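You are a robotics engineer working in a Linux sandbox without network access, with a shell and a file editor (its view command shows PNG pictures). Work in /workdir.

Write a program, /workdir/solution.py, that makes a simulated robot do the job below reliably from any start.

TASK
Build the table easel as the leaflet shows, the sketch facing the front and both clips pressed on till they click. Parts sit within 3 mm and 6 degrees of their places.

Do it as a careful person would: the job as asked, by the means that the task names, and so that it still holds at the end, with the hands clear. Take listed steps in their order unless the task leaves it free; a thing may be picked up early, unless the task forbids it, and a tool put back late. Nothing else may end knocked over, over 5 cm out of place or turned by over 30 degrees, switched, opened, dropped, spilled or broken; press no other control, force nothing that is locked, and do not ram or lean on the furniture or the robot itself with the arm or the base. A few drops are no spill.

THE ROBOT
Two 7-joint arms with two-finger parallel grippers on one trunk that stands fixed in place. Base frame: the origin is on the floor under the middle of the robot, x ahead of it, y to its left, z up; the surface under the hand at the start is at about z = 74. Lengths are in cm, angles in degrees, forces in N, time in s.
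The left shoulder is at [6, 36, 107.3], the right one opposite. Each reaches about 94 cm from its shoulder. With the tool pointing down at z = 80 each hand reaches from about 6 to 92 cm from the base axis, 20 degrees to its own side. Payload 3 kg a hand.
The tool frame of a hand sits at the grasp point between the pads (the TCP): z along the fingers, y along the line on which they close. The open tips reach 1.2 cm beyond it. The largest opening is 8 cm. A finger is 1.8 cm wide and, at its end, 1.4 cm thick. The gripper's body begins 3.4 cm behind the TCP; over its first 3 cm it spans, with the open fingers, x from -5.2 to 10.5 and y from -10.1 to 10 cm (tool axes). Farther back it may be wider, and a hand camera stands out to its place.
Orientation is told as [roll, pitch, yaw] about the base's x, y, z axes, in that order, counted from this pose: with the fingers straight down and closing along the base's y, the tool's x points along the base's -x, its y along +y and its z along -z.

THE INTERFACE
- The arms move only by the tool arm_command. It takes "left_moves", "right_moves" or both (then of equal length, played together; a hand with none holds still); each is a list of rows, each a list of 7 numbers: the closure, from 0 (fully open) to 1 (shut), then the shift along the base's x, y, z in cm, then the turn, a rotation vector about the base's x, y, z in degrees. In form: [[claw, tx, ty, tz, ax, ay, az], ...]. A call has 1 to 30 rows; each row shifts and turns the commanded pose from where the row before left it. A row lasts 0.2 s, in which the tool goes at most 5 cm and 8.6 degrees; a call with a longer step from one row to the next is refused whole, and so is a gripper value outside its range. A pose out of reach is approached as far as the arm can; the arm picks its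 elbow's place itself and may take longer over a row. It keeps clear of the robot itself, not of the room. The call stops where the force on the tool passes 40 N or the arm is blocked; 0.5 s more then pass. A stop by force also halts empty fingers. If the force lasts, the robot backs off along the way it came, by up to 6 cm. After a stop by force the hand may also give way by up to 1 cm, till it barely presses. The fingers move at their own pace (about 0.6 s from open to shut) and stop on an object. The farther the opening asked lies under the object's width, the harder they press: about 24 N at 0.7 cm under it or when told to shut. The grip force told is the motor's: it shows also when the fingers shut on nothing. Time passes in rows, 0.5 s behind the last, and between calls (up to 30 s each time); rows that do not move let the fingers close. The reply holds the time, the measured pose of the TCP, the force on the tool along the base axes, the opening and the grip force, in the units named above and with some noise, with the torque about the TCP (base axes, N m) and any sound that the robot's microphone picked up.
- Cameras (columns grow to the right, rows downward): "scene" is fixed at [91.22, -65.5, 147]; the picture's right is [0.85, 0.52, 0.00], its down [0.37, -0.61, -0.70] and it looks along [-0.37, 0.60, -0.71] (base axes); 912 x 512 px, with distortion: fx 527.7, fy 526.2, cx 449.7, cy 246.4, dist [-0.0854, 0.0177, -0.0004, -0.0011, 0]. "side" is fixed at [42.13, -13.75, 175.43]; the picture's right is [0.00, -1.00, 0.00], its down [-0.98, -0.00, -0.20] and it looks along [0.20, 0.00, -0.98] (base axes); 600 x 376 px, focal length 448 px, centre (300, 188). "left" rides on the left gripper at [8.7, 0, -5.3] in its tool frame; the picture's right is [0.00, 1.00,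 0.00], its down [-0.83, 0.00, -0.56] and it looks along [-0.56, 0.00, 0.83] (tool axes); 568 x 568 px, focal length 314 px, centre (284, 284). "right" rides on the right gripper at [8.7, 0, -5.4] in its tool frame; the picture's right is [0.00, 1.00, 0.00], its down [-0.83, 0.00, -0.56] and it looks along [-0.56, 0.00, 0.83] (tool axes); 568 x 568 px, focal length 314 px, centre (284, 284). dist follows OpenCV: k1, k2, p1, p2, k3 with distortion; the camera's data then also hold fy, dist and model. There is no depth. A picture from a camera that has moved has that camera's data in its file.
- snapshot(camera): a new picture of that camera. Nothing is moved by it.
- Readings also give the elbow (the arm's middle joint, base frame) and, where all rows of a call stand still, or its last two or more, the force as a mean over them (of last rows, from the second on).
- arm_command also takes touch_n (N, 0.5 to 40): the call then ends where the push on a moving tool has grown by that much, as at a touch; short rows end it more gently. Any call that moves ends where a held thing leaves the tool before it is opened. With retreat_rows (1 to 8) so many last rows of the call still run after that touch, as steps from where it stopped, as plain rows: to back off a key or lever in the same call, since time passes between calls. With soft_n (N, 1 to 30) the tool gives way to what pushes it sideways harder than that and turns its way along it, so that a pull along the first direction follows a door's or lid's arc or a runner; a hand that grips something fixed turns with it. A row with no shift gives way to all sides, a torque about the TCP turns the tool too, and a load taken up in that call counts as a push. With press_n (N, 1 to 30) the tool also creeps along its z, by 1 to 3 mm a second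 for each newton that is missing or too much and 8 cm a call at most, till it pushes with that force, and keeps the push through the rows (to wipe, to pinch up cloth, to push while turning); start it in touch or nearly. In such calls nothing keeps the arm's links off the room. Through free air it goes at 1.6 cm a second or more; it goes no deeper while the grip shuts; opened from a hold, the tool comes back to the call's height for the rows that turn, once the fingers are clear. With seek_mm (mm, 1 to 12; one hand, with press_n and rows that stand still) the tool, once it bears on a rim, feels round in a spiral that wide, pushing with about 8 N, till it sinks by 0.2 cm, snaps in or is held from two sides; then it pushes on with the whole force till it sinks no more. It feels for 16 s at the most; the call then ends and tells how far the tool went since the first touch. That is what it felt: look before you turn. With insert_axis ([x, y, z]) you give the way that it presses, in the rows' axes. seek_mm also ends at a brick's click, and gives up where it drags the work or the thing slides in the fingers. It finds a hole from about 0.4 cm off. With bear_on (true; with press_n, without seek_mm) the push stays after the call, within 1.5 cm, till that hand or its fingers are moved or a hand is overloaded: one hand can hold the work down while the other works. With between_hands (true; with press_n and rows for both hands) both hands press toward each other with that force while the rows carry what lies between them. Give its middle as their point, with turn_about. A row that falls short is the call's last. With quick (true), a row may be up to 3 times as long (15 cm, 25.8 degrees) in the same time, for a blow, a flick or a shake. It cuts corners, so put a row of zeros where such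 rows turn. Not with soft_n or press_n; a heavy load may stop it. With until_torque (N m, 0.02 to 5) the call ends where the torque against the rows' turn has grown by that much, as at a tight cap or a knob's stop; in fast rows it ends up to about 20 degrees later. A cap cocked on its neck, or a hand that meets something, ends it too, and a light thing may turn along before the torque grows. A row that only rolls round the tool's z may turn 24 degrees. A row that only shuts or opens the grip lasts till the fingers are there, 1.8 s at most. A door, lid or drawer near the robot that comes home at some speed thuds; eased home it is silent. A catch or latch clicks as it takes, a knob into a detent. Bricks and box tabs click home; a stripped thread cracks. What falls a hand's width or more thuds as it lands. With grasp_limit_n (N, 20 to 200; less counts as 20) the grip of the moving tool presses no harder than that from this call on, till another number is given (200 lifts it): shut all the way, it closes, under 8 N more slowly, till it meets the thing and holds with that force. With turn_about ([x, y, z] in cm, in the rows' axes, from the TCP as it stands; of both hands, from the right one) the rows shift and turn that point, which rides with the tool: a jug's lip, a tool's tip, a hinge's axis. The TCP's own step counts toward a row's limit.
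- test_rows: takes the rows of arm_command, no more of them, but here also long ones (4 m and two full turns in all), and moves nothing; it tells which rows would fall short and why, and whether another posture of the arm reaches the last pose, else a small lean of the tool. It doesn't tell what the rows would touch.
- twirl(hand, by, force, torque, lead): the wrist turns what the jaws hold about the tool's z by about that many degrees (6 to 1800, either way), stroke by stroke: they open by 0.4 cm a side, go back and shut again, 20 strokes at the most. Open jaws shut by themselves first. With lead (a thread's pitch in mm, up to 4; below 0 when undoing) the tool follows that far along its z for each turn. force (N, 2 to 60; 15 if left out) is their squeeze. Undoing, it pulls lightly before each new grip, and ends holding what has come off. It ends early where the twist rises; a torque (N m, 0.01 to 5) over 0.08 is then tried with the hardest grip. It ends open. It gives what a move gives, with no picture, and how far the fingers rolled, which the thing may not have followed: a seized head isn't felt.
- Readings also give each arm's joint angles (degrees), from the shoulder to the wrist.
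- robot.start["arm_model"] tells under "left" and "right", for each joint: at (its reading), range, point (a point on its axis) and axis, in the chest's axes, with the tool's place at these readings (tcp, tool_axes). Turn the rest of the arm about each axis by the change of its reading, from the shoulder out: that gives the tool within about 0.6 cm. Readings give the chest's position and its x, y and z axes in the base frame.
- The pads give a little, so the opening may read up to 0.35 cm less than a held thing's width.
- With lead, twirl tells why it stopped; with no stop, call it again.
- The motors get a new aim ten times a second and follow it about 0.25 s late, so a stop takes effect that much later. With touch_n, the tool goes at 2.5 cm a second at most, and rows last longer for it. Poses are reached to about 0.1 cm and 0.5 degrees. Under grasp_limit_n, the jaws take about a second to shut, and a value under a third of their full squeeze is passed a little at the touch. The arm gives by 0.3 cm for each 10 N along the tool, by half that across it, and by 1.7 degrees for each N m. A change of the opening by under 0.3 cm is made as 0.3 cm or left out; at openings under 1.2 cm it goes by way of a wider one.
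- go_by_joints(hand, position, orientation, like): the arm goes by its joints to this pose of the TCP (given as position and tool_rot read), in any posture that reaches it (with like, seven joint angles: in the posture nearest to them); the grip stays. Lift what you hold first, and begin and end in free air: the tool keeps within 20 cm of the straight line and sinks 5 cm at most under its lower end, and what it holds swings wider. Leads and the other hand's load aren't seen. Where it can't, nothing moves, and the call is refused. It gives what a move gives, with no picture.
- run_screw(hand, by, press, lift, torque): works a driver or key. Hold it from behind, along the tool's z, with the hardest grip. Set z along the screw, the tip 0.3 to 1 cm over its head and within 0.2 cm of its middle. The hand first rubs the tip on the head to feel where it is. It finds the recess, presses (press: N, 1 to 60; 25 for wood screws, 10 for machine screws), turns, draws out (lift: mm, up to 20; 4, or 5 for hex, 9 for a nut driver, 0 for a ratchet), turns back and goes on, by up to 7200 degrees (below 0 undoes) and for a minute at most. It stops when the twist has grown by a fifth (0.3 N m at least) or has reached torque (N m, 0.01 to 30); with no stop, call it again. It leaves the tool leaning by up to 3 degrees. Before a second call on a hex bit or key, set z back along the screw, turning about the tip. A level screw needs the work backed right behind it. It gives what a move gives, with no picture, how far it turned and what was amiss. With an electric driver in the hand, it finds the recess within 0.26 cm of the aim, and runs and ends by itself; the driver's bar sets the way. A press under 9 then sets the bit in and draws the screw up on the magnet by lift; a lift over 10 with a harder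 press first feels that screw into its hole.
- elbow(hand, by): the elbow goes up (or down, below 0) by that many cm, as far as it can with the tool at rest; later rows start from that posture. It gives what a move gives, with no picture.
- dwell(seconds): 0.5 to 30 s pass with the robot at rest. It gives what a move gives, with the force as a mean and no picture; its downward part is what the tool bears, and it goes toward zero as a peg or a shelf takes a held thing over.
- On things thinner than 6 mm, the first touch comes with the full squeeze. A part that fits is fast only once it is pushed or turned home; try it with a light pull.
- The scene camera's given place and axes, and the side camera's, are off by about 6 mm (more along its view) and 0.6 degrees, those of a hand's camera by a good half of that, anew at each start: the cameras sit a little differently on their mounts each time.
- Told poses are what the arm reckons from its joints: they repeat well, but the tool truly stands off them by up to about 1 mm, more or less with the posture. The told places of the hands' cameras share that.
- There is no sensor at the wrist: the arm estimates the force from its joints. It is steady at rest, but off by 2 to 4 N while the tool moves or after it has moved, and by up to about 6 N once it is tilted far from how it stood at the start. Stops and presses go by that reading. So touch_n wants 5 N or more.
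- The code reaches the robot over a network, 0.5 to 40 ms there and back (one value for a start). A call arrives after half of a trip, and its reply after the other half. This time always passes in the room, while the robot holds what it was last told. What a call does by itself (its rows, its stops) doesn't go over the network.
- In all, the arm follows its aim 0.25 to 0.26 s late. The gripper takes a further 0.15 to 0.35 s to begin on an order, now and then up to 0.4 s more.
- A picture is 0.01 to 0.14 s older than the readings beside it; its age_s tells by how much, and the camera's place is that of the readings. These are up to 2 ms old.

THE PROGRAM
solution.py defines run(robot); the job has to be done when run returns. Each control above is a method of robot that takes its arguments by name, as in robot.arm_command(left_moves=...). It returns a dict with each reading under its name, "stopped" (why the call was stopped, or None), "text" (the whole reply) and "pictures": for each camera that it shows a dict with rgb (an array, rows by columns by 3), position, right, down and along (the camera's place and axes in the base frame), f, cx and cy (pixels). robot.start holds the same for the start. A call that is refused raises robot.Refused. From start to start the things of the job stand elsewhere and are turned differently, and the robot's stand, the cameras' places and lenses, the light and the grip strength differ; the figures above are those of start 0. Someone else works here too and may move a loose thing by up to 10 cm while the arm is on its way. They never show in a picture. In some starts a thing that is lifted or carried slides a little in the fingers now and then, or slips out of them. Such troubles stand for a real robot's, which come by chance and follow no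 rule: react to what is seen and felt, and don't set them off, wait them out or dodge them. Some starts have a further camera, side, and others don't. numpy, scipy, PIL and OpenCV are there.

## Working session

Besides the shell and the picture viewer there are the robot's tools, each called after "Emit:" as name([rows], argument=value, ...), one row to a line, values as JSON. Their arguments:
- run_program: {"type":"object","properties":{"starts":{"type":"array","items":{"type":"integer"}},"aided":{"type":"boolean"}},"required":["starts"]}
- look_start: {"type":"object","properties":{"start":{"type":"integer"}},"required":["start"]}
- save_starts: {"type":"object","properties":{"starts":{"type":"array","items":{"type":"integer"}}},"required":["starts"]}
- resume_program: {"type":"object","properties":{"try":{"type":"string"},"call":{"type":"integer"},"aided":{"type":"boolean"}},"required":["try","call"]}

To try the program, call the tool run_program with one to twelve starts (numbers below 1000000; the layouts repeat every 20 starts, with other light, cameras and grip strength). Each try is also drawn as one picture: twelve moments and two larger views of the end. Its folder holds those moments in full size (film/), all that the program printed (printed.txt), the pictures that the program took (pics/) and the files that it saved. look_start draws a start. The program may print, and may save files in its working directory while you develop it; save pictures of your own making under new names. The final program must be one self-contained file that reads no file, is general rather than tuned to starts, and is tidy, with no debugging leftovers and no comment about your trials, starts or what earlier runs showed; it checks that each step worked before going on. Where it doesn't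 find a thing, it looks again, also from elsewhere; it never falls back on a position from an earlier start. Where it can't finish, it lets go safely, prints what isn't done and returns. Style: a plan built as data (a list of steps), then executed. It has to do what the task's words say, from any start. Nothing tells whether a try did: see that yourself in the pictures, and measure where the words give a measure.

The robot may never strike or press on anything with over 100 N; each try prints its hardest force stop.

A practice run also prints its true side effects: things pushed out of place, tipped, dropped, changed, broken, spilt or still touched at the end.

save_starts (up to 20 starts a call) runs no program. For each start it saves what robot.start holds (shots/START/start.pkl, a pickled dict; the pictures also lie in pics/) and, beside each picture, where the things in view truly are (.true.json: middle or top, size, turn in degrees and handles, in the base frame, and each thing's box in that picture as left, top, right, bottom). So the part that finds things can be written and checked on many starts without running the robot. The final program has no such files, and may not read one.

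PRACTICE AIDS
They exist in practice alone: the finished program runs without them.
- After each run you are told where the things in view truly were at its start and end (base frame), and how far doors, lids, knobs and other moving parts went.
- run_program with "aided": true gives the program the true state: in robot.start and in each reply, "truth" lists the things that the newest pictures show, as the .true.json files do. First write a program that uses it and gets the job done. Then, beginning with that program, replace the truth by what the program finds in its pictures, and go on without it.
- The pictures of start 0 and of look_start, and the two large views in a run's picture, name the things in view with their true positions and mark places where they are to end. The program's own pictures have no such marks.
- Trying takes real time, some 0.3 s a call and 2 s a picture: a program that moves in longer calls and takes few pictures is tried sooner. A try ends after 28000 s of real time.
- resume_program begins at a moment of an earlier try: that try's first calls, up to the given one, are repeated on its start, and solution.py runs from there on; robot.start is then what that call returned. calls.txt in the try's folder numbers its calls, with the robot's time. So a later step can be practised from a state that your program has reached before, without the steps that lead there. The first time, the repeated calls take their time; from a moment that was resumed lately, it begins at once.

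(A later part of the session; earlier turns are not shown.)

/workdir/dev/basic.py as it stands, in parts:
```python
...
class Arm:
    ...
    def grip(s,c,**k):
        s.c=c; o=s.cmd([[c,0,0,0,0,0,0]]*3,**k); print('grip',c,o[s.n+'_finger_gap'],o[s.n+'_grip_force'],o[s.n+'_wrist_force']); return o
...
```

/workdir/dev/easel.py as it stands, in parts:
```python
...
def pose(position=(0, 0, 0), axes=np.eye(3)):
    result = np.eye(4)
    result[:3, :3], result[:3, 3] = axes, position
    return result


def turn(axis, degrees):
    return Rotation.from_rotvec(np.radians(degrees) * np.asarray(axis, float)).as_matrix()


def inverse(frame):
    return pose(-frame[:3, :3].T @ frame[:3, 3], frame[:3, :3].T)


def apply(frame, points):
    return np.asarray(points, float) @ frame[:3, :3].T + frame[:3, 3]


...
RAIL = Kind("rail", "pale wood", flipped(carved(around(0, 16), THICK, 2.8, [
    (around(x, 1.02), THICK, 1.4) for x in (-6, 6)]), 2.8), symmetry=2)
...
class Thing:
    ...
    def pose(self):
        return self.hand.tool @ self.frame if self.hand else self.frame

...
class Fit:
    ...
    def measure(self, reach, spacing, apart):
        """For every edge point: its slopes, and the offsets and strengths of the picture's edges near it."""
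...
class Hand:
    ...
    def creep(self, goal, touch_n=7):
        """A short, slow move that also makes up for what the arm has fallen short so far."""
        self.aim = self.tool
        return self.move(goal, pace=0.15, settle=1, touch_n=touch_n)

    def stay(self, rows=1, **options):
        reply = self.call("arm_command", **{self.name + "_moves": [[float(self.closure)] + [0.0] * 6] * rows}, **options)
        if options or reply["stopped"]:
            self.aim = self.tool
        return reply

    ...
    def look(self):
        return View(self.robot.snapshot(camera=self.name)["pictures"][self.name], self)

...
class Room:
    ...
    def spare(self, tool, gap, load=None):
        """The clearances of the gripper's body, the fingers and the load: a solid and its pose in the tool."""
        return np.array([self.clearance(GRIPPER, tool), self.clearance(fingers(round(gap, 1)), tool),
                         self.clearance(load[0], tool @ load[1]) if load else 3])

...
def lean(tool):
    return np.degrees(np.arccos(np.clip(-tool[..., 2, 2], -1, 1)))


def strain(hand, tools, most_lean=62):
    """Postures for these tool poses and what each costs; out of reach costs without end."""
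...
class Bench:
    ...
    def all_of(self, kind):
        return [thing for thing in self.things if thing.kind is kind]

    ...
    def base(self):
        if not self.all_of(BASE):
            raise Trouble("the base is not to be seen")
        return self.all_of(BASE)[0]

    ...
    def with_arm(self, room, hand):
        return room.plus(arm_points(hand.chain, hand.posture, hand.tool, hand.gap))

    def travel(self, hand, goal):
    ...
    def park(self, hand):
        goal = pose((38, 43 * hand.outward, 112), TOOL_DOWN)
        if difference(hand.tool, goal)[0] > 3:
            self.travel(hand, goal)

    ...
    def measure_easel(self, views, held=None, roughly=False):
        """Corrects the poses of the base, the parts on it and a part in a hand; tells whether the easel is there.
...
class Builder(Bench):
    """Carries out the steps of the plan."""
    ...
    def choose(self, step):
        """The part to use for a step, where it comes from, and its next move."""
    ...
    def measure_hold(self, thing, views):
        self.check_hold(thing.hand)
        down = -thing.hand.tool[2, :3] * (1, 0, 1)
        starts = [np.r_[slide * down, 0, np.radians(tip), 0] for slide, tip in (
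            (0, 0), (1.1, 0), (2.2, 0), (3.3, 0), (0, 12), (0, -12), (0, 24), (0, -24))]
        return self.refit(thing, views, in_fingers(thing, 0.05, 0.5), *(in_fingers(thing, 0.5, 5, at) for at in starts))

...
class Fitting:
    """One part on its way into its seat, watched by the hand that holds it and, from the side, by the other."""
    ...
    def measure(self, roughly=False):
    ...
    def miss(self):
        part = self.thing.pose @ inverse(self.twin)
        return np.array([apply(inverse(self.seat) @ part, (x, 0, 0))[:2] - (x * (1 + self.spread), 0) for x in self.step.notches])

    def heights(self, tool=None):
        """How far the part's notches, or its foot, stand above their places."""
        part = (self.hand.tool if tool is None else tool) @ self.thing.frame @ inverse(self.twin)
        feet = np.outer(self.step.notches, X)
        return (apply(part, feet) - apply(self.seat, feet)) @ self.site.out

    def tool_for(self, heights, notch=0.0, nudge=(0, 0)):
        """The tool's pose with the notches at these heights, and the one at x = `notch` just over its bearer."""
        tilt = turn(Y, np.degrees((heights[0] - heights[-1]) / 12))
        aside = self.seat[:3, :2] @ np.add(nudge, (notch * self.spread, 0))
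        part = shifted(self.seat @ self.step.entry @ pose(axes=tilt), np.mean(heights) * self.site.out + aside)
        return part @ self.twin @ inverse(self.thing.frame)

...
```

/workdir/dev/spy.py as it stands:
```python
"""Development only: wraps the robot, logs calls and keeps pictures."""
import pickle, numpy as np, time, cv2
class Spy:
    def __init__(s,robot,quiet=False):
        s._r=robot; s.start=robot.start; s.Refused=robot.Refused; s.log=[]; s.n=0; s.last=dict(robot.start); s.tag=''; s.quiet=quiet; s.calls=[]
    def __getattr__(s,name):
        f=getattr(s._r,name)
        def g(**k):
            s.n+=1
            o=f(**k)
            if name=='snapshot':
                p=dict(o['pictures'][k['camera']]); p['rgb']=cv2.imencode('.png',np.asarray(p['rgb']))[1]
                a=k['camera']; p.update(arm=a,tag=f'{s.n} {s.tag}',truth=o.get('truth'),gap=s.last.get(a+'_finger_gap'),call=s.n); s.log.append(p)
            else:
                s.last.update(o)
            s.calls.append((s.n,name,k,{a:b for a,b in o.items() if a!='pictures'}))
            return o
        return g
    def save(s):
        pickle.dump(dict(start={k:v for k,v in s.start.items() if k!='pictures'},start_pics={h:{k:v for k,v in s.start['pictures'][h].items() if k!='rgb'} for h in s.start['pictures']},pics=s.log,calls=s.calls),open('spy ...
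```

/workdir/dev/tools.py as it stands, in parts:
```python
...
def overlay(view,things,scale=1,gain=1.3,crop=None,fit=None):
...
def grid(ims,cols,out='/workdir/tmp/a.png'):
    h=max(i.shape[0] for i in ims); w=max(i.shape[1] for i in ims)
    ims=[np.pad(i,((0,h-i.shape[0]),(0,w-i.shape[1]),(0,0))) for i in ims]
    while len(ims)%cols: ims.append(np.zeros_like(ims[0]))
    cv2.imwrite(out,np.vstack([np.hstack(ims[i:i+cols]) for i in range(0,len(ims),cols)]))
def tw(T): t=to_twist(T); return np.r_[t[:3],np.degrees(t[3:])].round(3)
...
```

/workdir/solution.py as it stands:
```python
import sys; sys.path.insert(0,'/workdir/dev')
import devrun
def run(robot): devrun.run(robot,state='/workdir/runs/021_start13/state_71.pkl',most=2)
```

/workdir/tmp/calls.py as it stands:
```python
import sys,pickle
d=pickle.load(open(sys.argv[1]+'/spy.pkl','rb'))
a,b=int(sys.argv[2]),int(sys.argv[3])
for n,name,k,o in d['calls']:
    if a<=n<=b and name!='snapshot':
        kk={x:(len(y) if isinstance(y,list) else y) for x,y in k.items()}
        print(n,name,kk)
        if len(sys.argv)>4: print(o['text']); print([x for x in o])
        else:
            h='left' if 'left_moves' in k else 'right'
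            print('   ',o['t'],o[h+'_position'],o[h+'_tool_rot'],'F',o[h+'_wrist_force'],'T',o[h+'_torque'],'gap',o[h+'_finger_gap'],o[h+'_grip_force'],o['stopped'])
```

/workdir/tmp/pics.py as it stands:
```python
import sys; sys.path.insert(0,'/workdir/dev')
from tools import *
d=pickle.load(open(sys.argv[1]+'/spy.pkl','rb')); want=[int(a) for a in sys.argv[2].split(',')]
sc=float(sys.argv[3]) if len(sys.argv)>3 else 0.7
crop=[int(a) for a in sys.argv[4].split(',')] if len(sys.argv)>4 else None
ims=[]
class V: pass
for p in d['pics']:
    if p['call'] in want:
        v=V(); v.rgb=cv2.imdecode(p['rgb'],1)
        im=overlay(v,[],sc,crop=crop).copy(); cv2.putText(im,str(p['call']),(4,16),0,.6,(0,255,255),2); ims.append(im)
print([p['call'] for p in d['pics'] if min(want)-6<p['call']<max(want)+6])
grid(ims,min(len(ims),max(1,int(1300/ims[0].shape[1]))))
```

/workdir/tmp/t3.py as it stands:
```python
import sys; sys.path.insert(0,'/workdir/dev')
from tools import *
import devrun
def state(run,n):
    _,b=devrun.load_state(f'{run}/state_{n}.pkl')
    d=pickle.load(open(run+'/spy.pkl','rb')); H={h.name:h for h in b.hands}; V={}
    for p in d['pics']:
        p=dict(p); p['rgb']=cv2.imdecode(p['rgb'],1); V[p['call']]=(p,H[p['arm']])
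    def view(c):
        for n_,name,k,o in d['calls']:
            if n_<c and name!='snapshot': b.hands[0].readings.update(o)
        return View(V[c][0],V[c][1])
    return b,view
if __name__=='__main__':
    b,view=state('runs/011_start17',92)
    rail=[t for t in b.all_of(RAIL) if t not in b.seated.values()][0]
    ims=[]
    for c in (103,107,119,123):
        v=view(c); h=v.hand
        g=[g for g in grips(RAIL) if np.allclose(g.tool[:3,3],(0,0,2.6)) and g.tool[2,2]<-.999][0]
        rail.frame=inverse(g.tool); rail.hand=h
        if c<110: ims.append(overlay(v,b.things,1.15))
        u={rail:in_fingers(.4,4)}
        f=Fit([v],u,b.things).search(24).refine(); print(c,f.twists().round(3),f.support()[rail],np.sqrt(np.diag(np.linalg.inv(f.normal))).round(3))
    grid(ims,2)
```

View /workdir/tmp/a.png

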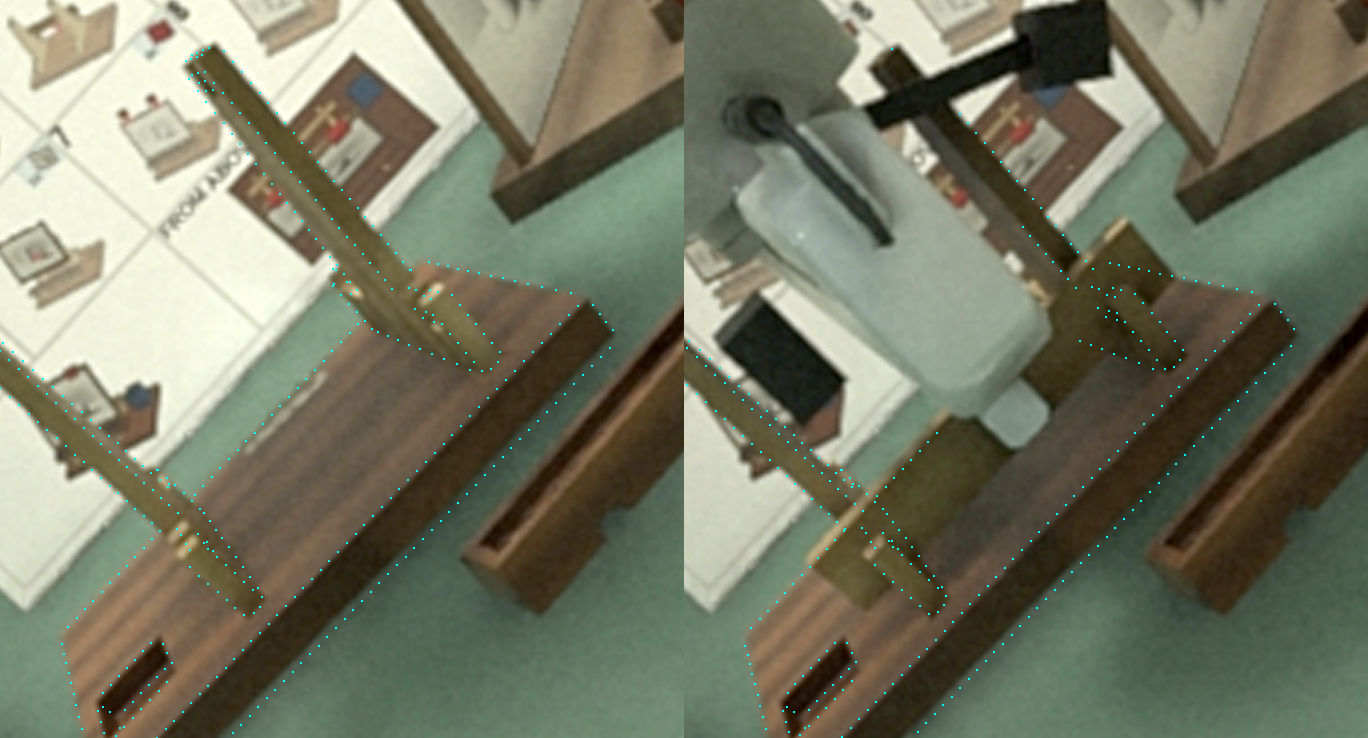

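```bash
cd /workdir && sed -n '32,50p' runs/021_start13/log.txt | cut -c1-150; python3 tmp/calls.py runs/021_start13 36 45 | cut -c1-170; python3 tmp/pics.py runs/021_start13 36,39,40,46 0.75
```

```text
20 22s way left side right [0 0.7 12.3] 0.9 7.49 [50.22 -16.87 74.79] None
24 51s relocate side 0.89 (0.93 130) [0.06 -0.04 0.03] [0.14 0.04 -0.16]
27 55s relocate side 0.86 (0.9 215) [0.01 0.04 0.09] [0.09 -0.07 0.33]
29 57s gripped 0.85 30.3 [0 1 0.7]
35 66s refit side 0.94 0.93 434 [0.03 -0.1 0] [-0.08 -0.27 -0.07]
35 66s measure (base (0.98 695))
37 68s measure (base (0.98 299))
38 68s miss [0.02 0.01 1.63 0.13 -0.22 -0.21] [0.4 0.9 0.7]
39 72s down True [0.02 -0.05 0.08 0.23 -0.12 -0.19] [-0.2 0.2 2.4]
40 72s refit side 0.94 0.94 214 [0 -0.01 0] [0.35 0.05 0.17]
40 72s now [-0.07 -0.04 0.08 0.25 0.25 -0.32]
41 74s aside [-1.8 -2.2 -1.1]
46 79s measure (base (0.95 477))
46 79s refit side 0.98 0.98 121 [0.03 -0.09 0.03] [0.09 0.03 0.21]
46 79s released [0 0 0.02 0.03 0.11 -0.09]
46 79s ==== right side
46 79s way right side left [0 0.7 12.3] 0.9 0.19 [52.76 -5.11 74.95] None
49 88s relocate side 0.9 (0.95 138) [-0.01 0.04 0.03] [0.07 -0.02 0.04]
52 91s relocate side 0.89 (0.94 214) [0.01 0.02 0.03] [-0.01 -0.08 0.03]
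36 arm_command {'right_moves': 4}
    67.6 [49.47, -16.62, 88.84] [0.2, 7.4, -12.0] F [0.5, 0.7, 0.8] T [0.01, 0.09, 0.11] gap 0.85 29.4 None
38 arm_command {'right_moves': 1, 'touch_n': 15}
    68.4 [49.47, -16.62, 88.83] [0.2, 7.4, -12.5] F [0.4, 0.9, 0.7] T [0.0, 0.08, 0.02] gap 0.85 29.7 None
39 arm_command {'right_moves': 17, 'touch_n': 7}
    72.4 [49.56, -16.62, 87.28] [0.1, 7.5, -12.5] F [-0.2, 0.2, 2.4] T [0.04, -0.07, 0.03] gap 0.85 30.0 stopped in row 17 (right hand): the force on the tool changed by 
41 arm_command {'right_moves': 5}
    74.0 [49.62, -16.48, 87.5] [-0.3, 7.5, -12.4] F [-1.8, -2.2, -1.1] T [-0.12, -0.01, 0.12] gap 0.85 30.1 None
42 arm_command {'right_moves': 3, 'touch_n': 7}
    75.1 [49.61, -16.51, 87.27] [0.0, 7.5, -12.5] F [-0.6, -1.3, 1.1] T [0.02, 0.02, 0.1] gap 0.85 30.1 None
43 arm_command {'right_moves': 1}
    76.0 [49.61, -16.51, 87.27] [0.4, 7.8, -12.4] F [-0.4, 0.0, 0.8] T [0.14, 0.0, 0.09] gap 1.87 0.0 None
44 arm_command {'right_moves': 4}
    77.3 [49.91, -16.56, 89.76] [0.4, 7.8, -12.4] F [0.0, 1.0, -0.3] T [-0.22, -0.05, -0.23] gap 1.87 0.0 None
45 arm_command {'right_moves': 3}
    78.6 [50.39, -16.7, 93.19] [0.0, 7.5, -12.5] F [0.1, 0.1, 1.2] T [-0.07, 0.02, 0.26] gap 1.87 0.1 None
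[33, 35, 37, 40, 46, 49]
```

View /workdir/tmp/a.png

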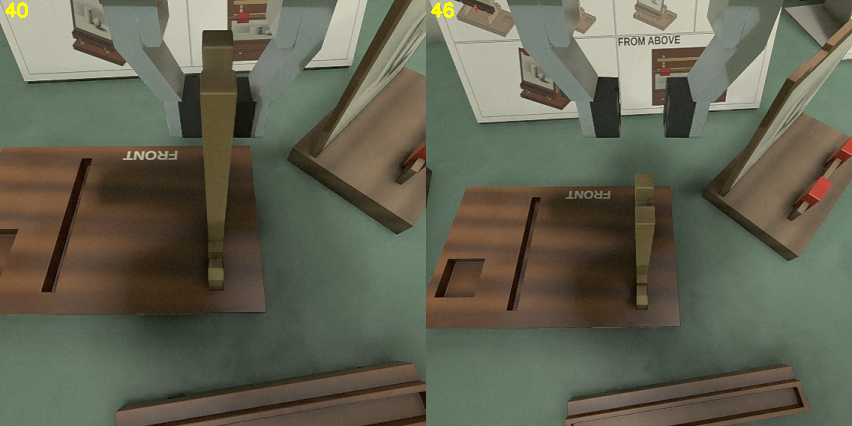

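```bash
cd /workdir && cat > tmp/replay.py <<'E'
# offline replay of the measurements of one insertion
import sys; sys.path.insert(0,'/workdir/tmp')
from t3 import *
def setup(run,n):
    b,view=state(run,n)
    way=[l for l in open(run+'/log.txt') if l.startswith(f'{n} ') and ' way ' in l][0]
    step=[s for s in PLAN if s.name in way][0]
    thing,source,move=b.choose(step)[:3]
    if thing.hand is None: thing.hand=move.hand; thing.grip=move.grip; thing.frame=inverse(move.grip.tool)
    return b,view,step,thing,move
if __name__=='__main__':
    run,n=sys.argv[1],int(sys.argv[2]); b,view,step,thing,move=setup(run,n)
    easel.note=lambda *a:print(*map(devrun.fmt,a))
    for c in map(int,sys.argv[3].split(',')):
        vs=[view(c-1),view(c)]
        b.measure_easel(vs,roughly=True); b.measure_hold(thing,vs); b.measure_easel(vs,thing)
        for s in PLAN[:2]: print(tw(inverse(b.base.pose@s.seat)@b.seated[s.name].pose))
    T=[b.base,*b.seated.values(),thing]
    crop=[int(a) for a in sys.argv[5].split(',')] if len(sys.argv)>5 else None
    grid([overlay(vs[0],T,1.3),overlay(vs[1],T,float(sys.argv[4]),crop=crop)],2)
E
python3 tmp/replay.py runs/022_start13 71 87,102,131 3.6 175,240,365,445
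```

```text
measure si 0.92/225 si 0.89/100 ba 0.75/429 [-0.02 0.06 -0.08]
measure si 0.95/214 si 0.89/101 ba 0.75/428 ra 0.94/202 [0.02 -0.01 -0.05]
[-0.023 -0.033 -0.014  0.059 -0.073 -0.087]
[-0.004 -0.02   0.022  0.021 -0.065  0.087]
measure si 0.75/151 si 0.78/32 ba 0.71/282 [0 0.09 -0.03]
refit rail 0.88 (0.95 174) [-0.01 -0.01 0.02] [0.09 0.76 0.12]
measure si 0.74/149 si 0.79/33 ba 0.71/281 ra 0.95/173 [0.01 -0.01 -0.02]
[-0.02  -0.023  0.009 -0.132  0.534 -0.107]
[ 0.01  -0.001  0.019  0.125  0.005 -0.052]
measure si 0.80/145 si 0.93/57 ba 0.72/260 [0.01 0.08 -0.05]
refit rail 0.87 (0.96 177) [0.01 0 0] [-0.03 1.41 0.26]
measure si 0.81/144 si 0.91/57 ba 0.71/261 ra 0.95/179 [0 0 -0.03]
[-0.025  0.015  0.002 -0.104  0.697  0.295]
[ 0.009  0.076  0.04  -0.263 -0.846  0.048]
```

View /workdir/tmp/a.png

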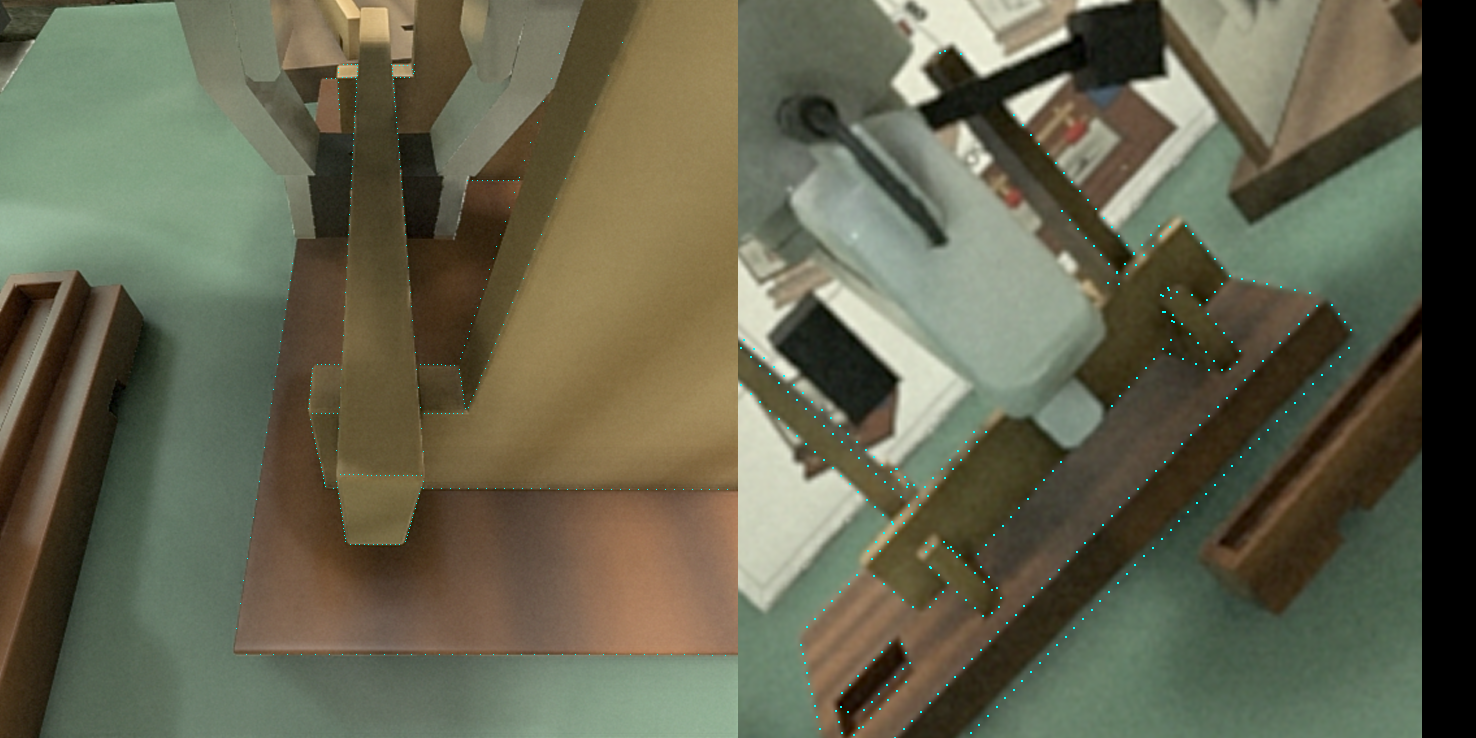

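```bash
cd /workdir && cat > dev/exp1.py <<'E'
import devrun, easel, numpy as np
from easel import *
def feed(self):
    note=easel.note; hand=self.hand
    self.measure()
    for first in (0,1):
        notch=(-6,6)[first]
        def at(h,n):
            hs=np.full(2,h+0.8); hs[first]=h
            return self.tool_for(hs,notch,n)
        for n in [(0,0),(.05,0),(-.05,0),(0,.06),(0,-.06),(.1,0),(-.1,0),(0,.12),(0,-.12),(0,0)]:
            hand.move(at(3.6,n),pace=0.5,touch_n=15)
            hand.creep(at(3.2,n)); self.measure()
            a=hand.creep(at(2.5,n)); b=hand.creep(at(1.9,n)); self.measure(); hand.creep(at(1.6,n)); m=self.miss()
            t=hand.creep(at(1.1,n)); f=hand.force; h=self.heights(); m2=self.miss(); self.measure()
            note('EXP',first,n,a,b,t,'before',m[first],m[1-first],'after',m2[first],h,f,'seen',self.heights(),self.miss()[first])
    raise devrun.Done
easel.Fitting.feed=feed
def run(robot): devrun.run(robot,state='/workdir/runs/021_start13/state_71.pkl',most=1)
E
echo "import sys; sys.path.insert(0,'/workdir/dev')
from exp1 import run" > solution.py
```

```text
(no output)
```

Emit:
resume_program(try="runs/021_start13", call=71)

```text
start 13: the program ran to its end; ended at 348 s after 260 calls; force stops 0; side effects: ez rail1 is still touched; picture: runs/023_start13/film.png
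truly, at the start (base frame, cm): easel base middle [52.0, -8.5, 75.0], turned 78.0 degrees; easel side middle [59.1, 19.8, 82.1], turned -88.0 degrees; easel side middle [59.4, 11.8, 82.1], turned -88.0 degrees; cross rail middle [49.3, 15.5, 76.2], turned -88.0 degrees; cross rail middle [35.7, 16.6, 75.4], turned 114.0 degrees; pencil ledge middle [36.7, -17.5, 75.1], turned -95.0 degrees; drawing board middle [59.6, -35.2, 82.2], turned -57.0 degrees; stump cup middle [40.5, -41.2, 77.0], turned 50.0 degrees; board clip middle [51.4, -35.8, 77.9], turned -57.0 degrees; board clip middle [55.8, -42.5, 77.9], turned -57.0 degrees; slotted rack middle [54.3, 15.7, 74.9], turned -88.0 degrees; board holder middle [56.3, -37.4, 76.0], turned -57.0 degrees; eraser pack middle [62.0, -57.0, 74.9], turned -83.0 degrees; brown mailer left inner wall middle [44.6, -61.6, 74.1], turned to 0.0 degrees (shut 90.0, open 0.0); easel leaflet middle [80.9, -20.0, 87.3], turned -98.0 degrees; brown mailer left wall top middle [44.6, -64.5, 74.1], turned to 0.0 degrees (shut 90.0, open 0.0)
truly, at the end (base frame, cm): easel base middle [52.0, -8.5, 75.0], turned 78.0 degrees; easel side middle [52.7, -5.0, 82.3], turned 78.0 degrees; easel side middle [50.2, -16.8, 82.3], turned 78.0 degrees; cross rail middle [49.3, 15.5, 76.2], turned -88.0 degrees; cross rail middle [46.7, -9.8, 79.6], turned 78.0 degrees; pencil ledge middle [36.7, -17.5, 75.1], turned -95.0 degrees; drawing board middle [59.6, -35.2, 82.2], turned -57.0 degrees; stump cup middle [40.5, -41.2, 77.0], turned 50.0 degrees; board clip middle [51.4, -35.8, 77.9], turned -57.0 degrees; board clip middle [55.8, -42.5, 77.9], turned -57.0 degrees; slotted rack middle [54.3, 15.7, 74.9], turned -88.0 degrees; board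 holder middle [56.3, -37.4, 76.0], turned -57.0 degrees; easel leaflet middle [80.9, -20.0, 87.3], turned -98.0 degrees
truly, parts that move: brown mailer left inner wall turns from 90 (shut) to 0 (open) degrees: 0 at the start, 0 to 0 on the way, 0 at the end; brown mailer left wall top turns from 90 (shut) to 0 (open) degrees: 0 at the start, 0 to 0 on the way, 0 at the end
```

```bash
cd /workdir && grep "EXP\|real\|Error" runs/023_start13/log.txt | cut -c1-220
```

```text
103 163s EXP 0 (0 0) False False True before [0.12 0.01] [0.01 0] after [0.05 0] [1.63 2.41] [-0.6 -0.5 0.7] seen [1.54 2.62] [0.08 0]
115 172s EXP 0 (0.05 0) False False False before [0.08 0] [0.08 0.01] after [0.06 0.01] [1.34 2.04] [0.2 0.2 5.7] seen [1.5 1.82] [0.01 0.03]
127 182s EXP 0 (-0.05 0) False False True before [0.04 -0.02] [-0.08 0.02] after [0.03 -0.02] [1.73 2.52] [-0.2 -0.9 2.7] seen [1.62 2.68] [0.07 0.01]
139 191s EXP 0 (0 0.06) False False False before [0.04 0.08] [-0.01 0.14] after [-0.09 0.08] [1.31 2.02] [-1.6 0.9 5.8] seen [1.5 1.77] [-0.05 0.08]
151 201s EXP 0 (0 -0.06) False False False before [0.04 -0.09] [-0.06 -0.08] after [-0.04 -0.09] [1.15 1.95] [1.1 -0.1 0.4] seen [1.14 1.91] [-0.06 -0.12]
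163 211s EXP 0 (0.1 0) False False True before [0.15 -0.04] [0.04 -0.04] after [0.07 -0.05] [1.6 2.35] [-1.3 -1.1 1.9] seen [1.47 2.32] [0.06 0.01]
175 220s EXP 0 (-0.1 0) True True True before [-0.19 -0.07] [-0.22 -0.03] after [-0.15 -0.07] [2.85 3.6] [-1 1 2.2] seen [2.84 3.57] [-0.16 -0.1]
187 231s EXP 0 (0 0.12) True True True before [0 0.11] [-0.04 0.09] after [-0.05 0.12] [1.44 2.15] [-1.7 0.7 2.9] seen [1.42 2.08] [-0.01 0.12]
199 240s EXP 0 (0 -0.12) True True True before [-0.01 -0.17] [-0.02 -0.18] after [-0.02 -0.21] [2.92 3.78] [-0.8 0.4 2.3] seen [2.93 3.77] [0 -0.18]
211 248s EXP 0 (0 0) True True True before [-0.01 -0.08] [-0.03 -0.04] after [0.07 -0.12] [2.76 3.55] [-0.3 0.4 1.5] seen [2.73 3.52] [0.05 -0.11]
223 258s EXP 1 (0 0) False False False before [0.03 0] [0.06 0.06] after [-0.01 0.02] [2.08 1.34] [0.5 0.5 5.6] seen [2.05 1.36] [-0.03 0.02]
235 267s EXP 1 (0.05 0) False False False before [0.06 0.03] [0.06 0.01] after [0.1 -0.03] [2.04 1.35] [1.3 -1 4.9] seen [1.99 1.31] [0.1 -0.05]
247 277s EXP 1 (-0.05 0) False False False before [-0.05 -0.02] [0.02 -0.09] after [0 0] [2 1.32] [-0.7 0.3 3.9] seen [1.97 1.32] [-0.03 0]
259 288s EXP 1 (0 0.06) False True False before [0 0.11] [0.02 0.08] after [0.01 -0.02] [1.92 1.12] [1.4 0.4 1.4] seen [1.88 1.17] [-0.01 -0.08]
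271 298s EXP 1 (0 -0.06) False False False before [-0.01 -0.13] [0.04 -0.05] after [-0.03 -0.1] [1.92 1.17] [-0.2 0.5 0.7] seen [1.93 1.15] [-0.01 -0.11]
283 308s EXP 1 (0.1 0) False False False before [0.07 0] [0.13 0.04] after [0.23 -0.07] [2.03 1.3] [2.3 -0.2 4.7] seen [1.99 1.32] [0.19 -0.1]
295 318s EXP 1 (-0.1 0) False False False before [-0.13 0] [-0.05 -0.02] after [-0.09 -0.06] [2.01 1.34] [2.9 0.3 4.1] seen [1.99 1.41] [-0.1 -0.05]
307 327s EXP 1 (0 0.12) False False False before [0.01 0.16] [0.03 0.16] after [0.08 0.06] [2 1.34] [-1 0.8 5] seen [1.92 1.34] [0.04 0.09]
319 337s EXP 1 (0 -0.12) False False False before [0 -0.16] [0.03 -0.2] after [-0.1 -0.08] [1.92 1.1] [1 1.4 1.3] seen [1.88 1.07] [-0.07 -0.09]
331 347s EXP 1 (0 0) False False False before [-0.01 -0.02] [0.02 0.06] after [0.05 -0.04] [1.98 1.32] [0.1 1.2 6] seen [1.89 1.34] [0.04 -0.02]
331 347s real 440.76
```

```bash
cd /workdir && cat > dev/exp2.py <<'E'
import devrun, easel, numpy as np, contextlib
from easel import *
def close(b,hand,target,direction,dists,elevs=(25,35,45,55)):
    az=np.degrees(np.arctan2(direction[1],direction[0]))
    for far in dists:
      for el in elevs:
        for daz in (0,20,-20):
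          for roll in (0,180,45,-45,90,-90,135,-135):
            for aside in (0,-20):
                axes=Rotation.from_euler('ZXZ',(az+90+daz,90+el,roll+180),degrees=True).as_matrix()
                tool=pose(target-far*axes[:,2],axes@turn(X,aside))@inverse(hand.mount)
                if lean(tool)>65: continue
                room=b.with_arm(b.room(),hand.partner)
                if room.spare(tool,8.0)[:2].min()<1.5: continue
                if strain(hand,[tool],65)[1][0]==np.inf: continue
                with contextlib.suppress(Trouble):
                    b.travel(hand,tool); hand.stay(); hand.look(); easel.note('CLOSE',far,el,daz,roll,aside); return
    easel.note('CLOSE none')
def f(robot):
    b=Builder(robot); L,R=b.hands; L.closure=0; b.park(R)
    side=b.seated['right side']; x,y=b.base.pose[:3,0],b.base.pose[:3,1]
    close(b,L,apply(side.pose,(0,4.8,4)),-x,(11,13,15,18,22))
    close(b,L,apply(side.pose,(0,2.2,14)),-x,(11,13,15,18,22))
    close(b,L,apply(side.pose,(0,-4,4)),-x,(11,13,15,18,22))
    rail=[t for t in b.all_of(RAIL) if t.pose[2,3]<74.3][0]
    for sx in (6,-6):
        for sy in (1,-1): close(b,L,apply(rail.pose,(sx,0,1)),sy*rail.pose[:3,1],(11,13,15,18))
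def run(robot): devrun.run(robot,f,state='/workdir/runs/021_start13/state_71.pkl',most=1)
E
echo "import sys; sys.path.insert(0,'/workdir/dev')
from exp2 import run" > solution.py; grep -h released runs/021_start*/log.txt | cut -c1-80
```

```text
46 80s released [0.02 -0.01 0.02 0.04 0.12 -0.04]
70 108s released [0.02 0.01 0.02 0.06 0.28 -0.08]
92 141s released [0.03 0.02 0.04 -0.1 -0.12 -0.15]
119 176s released [-0.02 0 0.03 -0.03 0.03 0.14]
46 79s released [0 0 0.02 0.03 0.11 -0.09]
71 115s released [0.03 -0.04 -0.01 0 0.01 -0.02]
46 77s released [0 0.02 0.04 0.12 0.12 0.06]
46 78s released [0.03 0.02 0.03 0.04 0.09 0.17]
70 107s released [0.01 0 0.03 0.01 0.1 -0.12]
136 210s released [-0.03 0.02 0.02 -0.08 0.08 -0.04]
168 250s released [0.01 0.02 0.04 -0.14 -0.02 -0.07]
200 289s released [-0.03 0 0.01 -0.04 -0.03 -0.43]
223 319s released [0.01 -0.09 -0.06 -0.38 0.24 0.08]
247 358s released [-0.17 0.01 -0.01 -1.65 0.09 -0.6]
305 446s released [-0.11 0.05 -0.1 -0.48 -0.04 0.01]
336 493s released [0.09 0.05 -0.09 -0.19 0.13 -0.17]
358 523s released [-0.03 0.05 0 0.04 0 0.08]
45 75s released [0.01 0.03 -0.03 -0.01 0.14 0.1]
69 107s released [0.02 -0.03 0.04 0.07 -0.04 -0.02]
182 254s released [0.03 0.01 -0.01 -0.12 0.22 0.04]
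347 428s released [-0.05 0.01 0.03 -0.02 -0.05 0.14]
540 763s released [0.05 0.13 -0.13 2.58 2.16 -0.17]
588 835s released [-0.19 0.43 -0.08 1.5 0.04 -0.15]
680 982s released [-0.1 0.09 -0.05 -0.11 -0.04 0.19]
710 1024s released [-0.08 0.07 0.04 -0.54 -0.04 0.23]
732 1059s released [-0.02 0.03 -0.01 0.03 0 -0.38]
51 80s released [0 0 0.02 0.03 0.03 -0.1]
85 119s released [0.03 0.05 -0.01 -0.09 -0.01 0.2]
117 158s released [0.03 0.01 0 0.1 -0.06 0.08]
139 191s released [-0.03 -0.02 0.02 0.04 0.07 -0.02]
201 288s released [0.1 -0.1 0.38 0.31 -3.57 -0.77]
309 451s released [0.07 -0.77 -0.08 -1.99 0.34 1.18]
```

Emit:
resume_program(try="runs/021_start13", call=71)

```text
start 13: the program ran to its end; ended at 157 s after 22 calls; force stops 0; side effects: none; picture: runs/024_start13/film.png
truly, at the start (base frame, cm): easel base middle [52.0, -8.5, 75.0], turned 78.0 degrees; easel side middle [59.1, 19.8, 82.1], turned -88.0 degrees; easel side middle [59.4, 11.8, 82.1], turned -88.0 degrees; cross rail middle [49.3, 15.5, 76.2], turned -88.0 degrees; cross rail middle [35.7, 16.6, 75.4], turned 114.0 degrees; pencil ledge middle [36.7, -17.5, 75.1], turned -95.0 degrees; drawing board middle [59.6, -35.2, 82.2], turned -57.0 degrees; stump cup middle [40.5, -41.2, 77.0], turned 50.0 degrees; board clip middle [51.4, -35.8, 77.9], turned -57.0 degrees; board clip middle [55.8, -42.5, 77.9], turned -57.0 degrees; slotted rack middle [54.3, 15.7, 74.9], turned -88.0 degrees; board holder middle [56.3, -37.4, 76.0], turned -57.0 degrees; eraser pack middle [62.0, -57.0, 74.9], turned -83.0 degrees; brown mailer left inner wall middle [44.6, -61.6, 74.1], turned to 0.0 degrees (shut 90.0, open 0.0); easel leaflet middle [80.9, -20.0, 87.3], turned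 -98.0 degrees; brown mailer left wall top middle [44.6, -64.5, 74.1], turned to 0.0 degrees (shut 90.0, open 0.0)
truly, at the end (base frame, cm): easel base middle [52.0, -8.5, 75.0], turned 78.0 degrees; easel side middle [52.8, -5.1, 82.3], turned 78.0 degrees; easel side middle [50.3, -16.8, 82.3], turned 78.0 degrees; cross rail middle [49.3, 15.5, 76.2], turned -88.0 degrees; cross rail middle [35.7, 16.6, 75.4], turned 114.0 degrees; pencil ledge middle [36.7, -17.5, 75.1], turned -95.0 degrees; drawing board middle [59.6, -35.2, 82.2], turned -57.0 degrees; stump cup middle [40.5, -41.2, 77.0], turned 50.0 degrees; board clip middle [51.4, -35.8, 77.9], turned -57.0 degrees; board clip middle [55.8, -42.5, 77.9], turned -57.0 degrees; slotted rack middle [54.3, 15.7, 74.9], turned -88.0 degrees; board holder middle [56.3, -37.4, 76.0], turned -57.0 degrees; brown mailer left inner wall middle [44.6, -61.6, 74.1], turned to 0.0 degrees (shut 90.0, open 0.0); brown mailer left wall top middle [44.6, -64.5, 74.1], turned to 0.0 degrees (shut 90.0, open 0.0)
truly, parts that move: brown mailer left inner wall turns from 90 (shut) to 0 (open) degrees: 0 at the start, 0 to 0 on the way, 0 at the end; brown mailer left wall top turns from 90 (shut) to 0 (open) degrees: 0 at the start, 0 to 0 on the way, 0 at the end
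```

```bash
cd /workdir && cat runs/024_start13/log.txt | cut -c1-220
```

```text
74 122s CLOSE 11 55 0 -135 0
77 126s CLOSE 11 25 0 180 0
80 130s CLOSE 11 25 0 135 -20
83 134s CLOSE 11 25 20 180 -20
87 143s CLOSE 11 35 -20 -135 -20
90 149s CLOSE 11 35 20 180 -20
93 156s CLOSE 11 35 0 -135 -20
93 156s real 46.07
```

```bash
cd /workdir; ls; wc -l src/*.py; cat dev/stub.sh dev/build.sh; cat dev/devrun.py 2>/dev/null || cat devrun.py
```

```text
dev
pics
runs
shots
solution.py
src
start0
tmp
  190 src/a_geometry.py
   57 src/b_parts.py
  132 src/c_view.py
  242 src/d_fit.py
  157 src/e_find.py
  172 src/f_arm.py
  104 src/g_room.py
  264 src/h_grips.py
  259 src/i_bench.py
  304 src/j_work.py
   46 src/k_plan.py
 1927 total
#!/bin/bash
# usage: stub.sh [state file] [more arguments]
/workdir/dev/build.sh
if [ -z "$1" ]; then S=None; else S="'/workdir/$1'"; fi
echo "import sys; sys.path.insert(0,'/workdir/dev')
import devrun
def run(robot): devrun.run(robot,state=$S,$2)" > /workdir/solution.py
#!/bin/bash
cat /workdir/src/[a-z]_*.py > /workdir/dev/easel.py
import sys,time,traceback,pickle,glob; sys.path.insert(0,'/workdir/dev')
import easel, numpy as np
from spy import Spy
def fmt(a):
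    if isinstance(a,np.ndarray): return '['+' '.join(fmt(x) for x in a)+']'
    if isinstance(a,(float,np.floating)):
        s=f'{a:.2f}'.rstrip('0').rstrip('.'); return '0' if s in('-0','') else s
    if isinstance(a,(tuple,list)): return '('+' '.join(fmt(x) for x in a)+')'
    return str(a)
KINDS={k.name:k for k in easel.KIT}
class P(pickle.Pickler):
    def persistent_id(s,o):
        if isinstance(o,easel.Kind): return o.name
        if isinstance(o,Spy): return 'robot'
        if isinstance(o,easel.View): return 'none'
class U(pickle.Unpickler):
    def persistent_load(s,p): return s.robot if p=='robot' else None if p=='none' else KINDS[p]
def load_state(path,robot=None):
    u=U(open(path,'rb')); u.robot=robot; n,b=u.load()
    b.hands[0].partner,b.hands[1].partner=b.hands[::-1]
    for h in b.hands: h.clicked=False
    return n,b
class Done(BaseException): pass
def run(robot,f=None,state=None,until=None,most=999):
    robot=Spy(robot); log=open('log.txt','w'); t0=time.time()
    def note(*a):
        log.write(f'{robot.n} {robot.last["t"]:.0f}s '+' '.join(fmt(x) for x in a)+'\n'); log.flush()
    easel.note=note
    do=easel.Builder.advance; count=[]
    def logged(self,step,*a):
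        self.hands[0].readings.pop('pictures',None)
        count.append(1)
        if step.name==until or len(count)>most: raise Done
        note('====',step.name); P(open(f'state_{robot.n}.pkl','wb')).dump((robot.n,self)); robot.builder=self
        return do(self,step,*a)
    easel.Builder.advance=logged
    if state:
        robot.n,b=load_state(state,robot)
        robot.last.update(b.hands[0].readings)
        for t in b.things: t.frame=easel.rigid(t.frame)
        def init(self,r): self.__dict__.update(b.__dict__)
        easel.Builder.__init__=init
        survey=easel.Builder.survey; first=[1]
        easel.Builder.survey=lambda self,*a:(first.pop() if first else survey(self,*a))
    try: (f or easel.run)(robot)
    except Done: pass
    except Exception: note(traceback.format_exc()); print(traceback.format_exc()[-300:])
    finally:
        note('real',time.time()-t0); robot.save()
```

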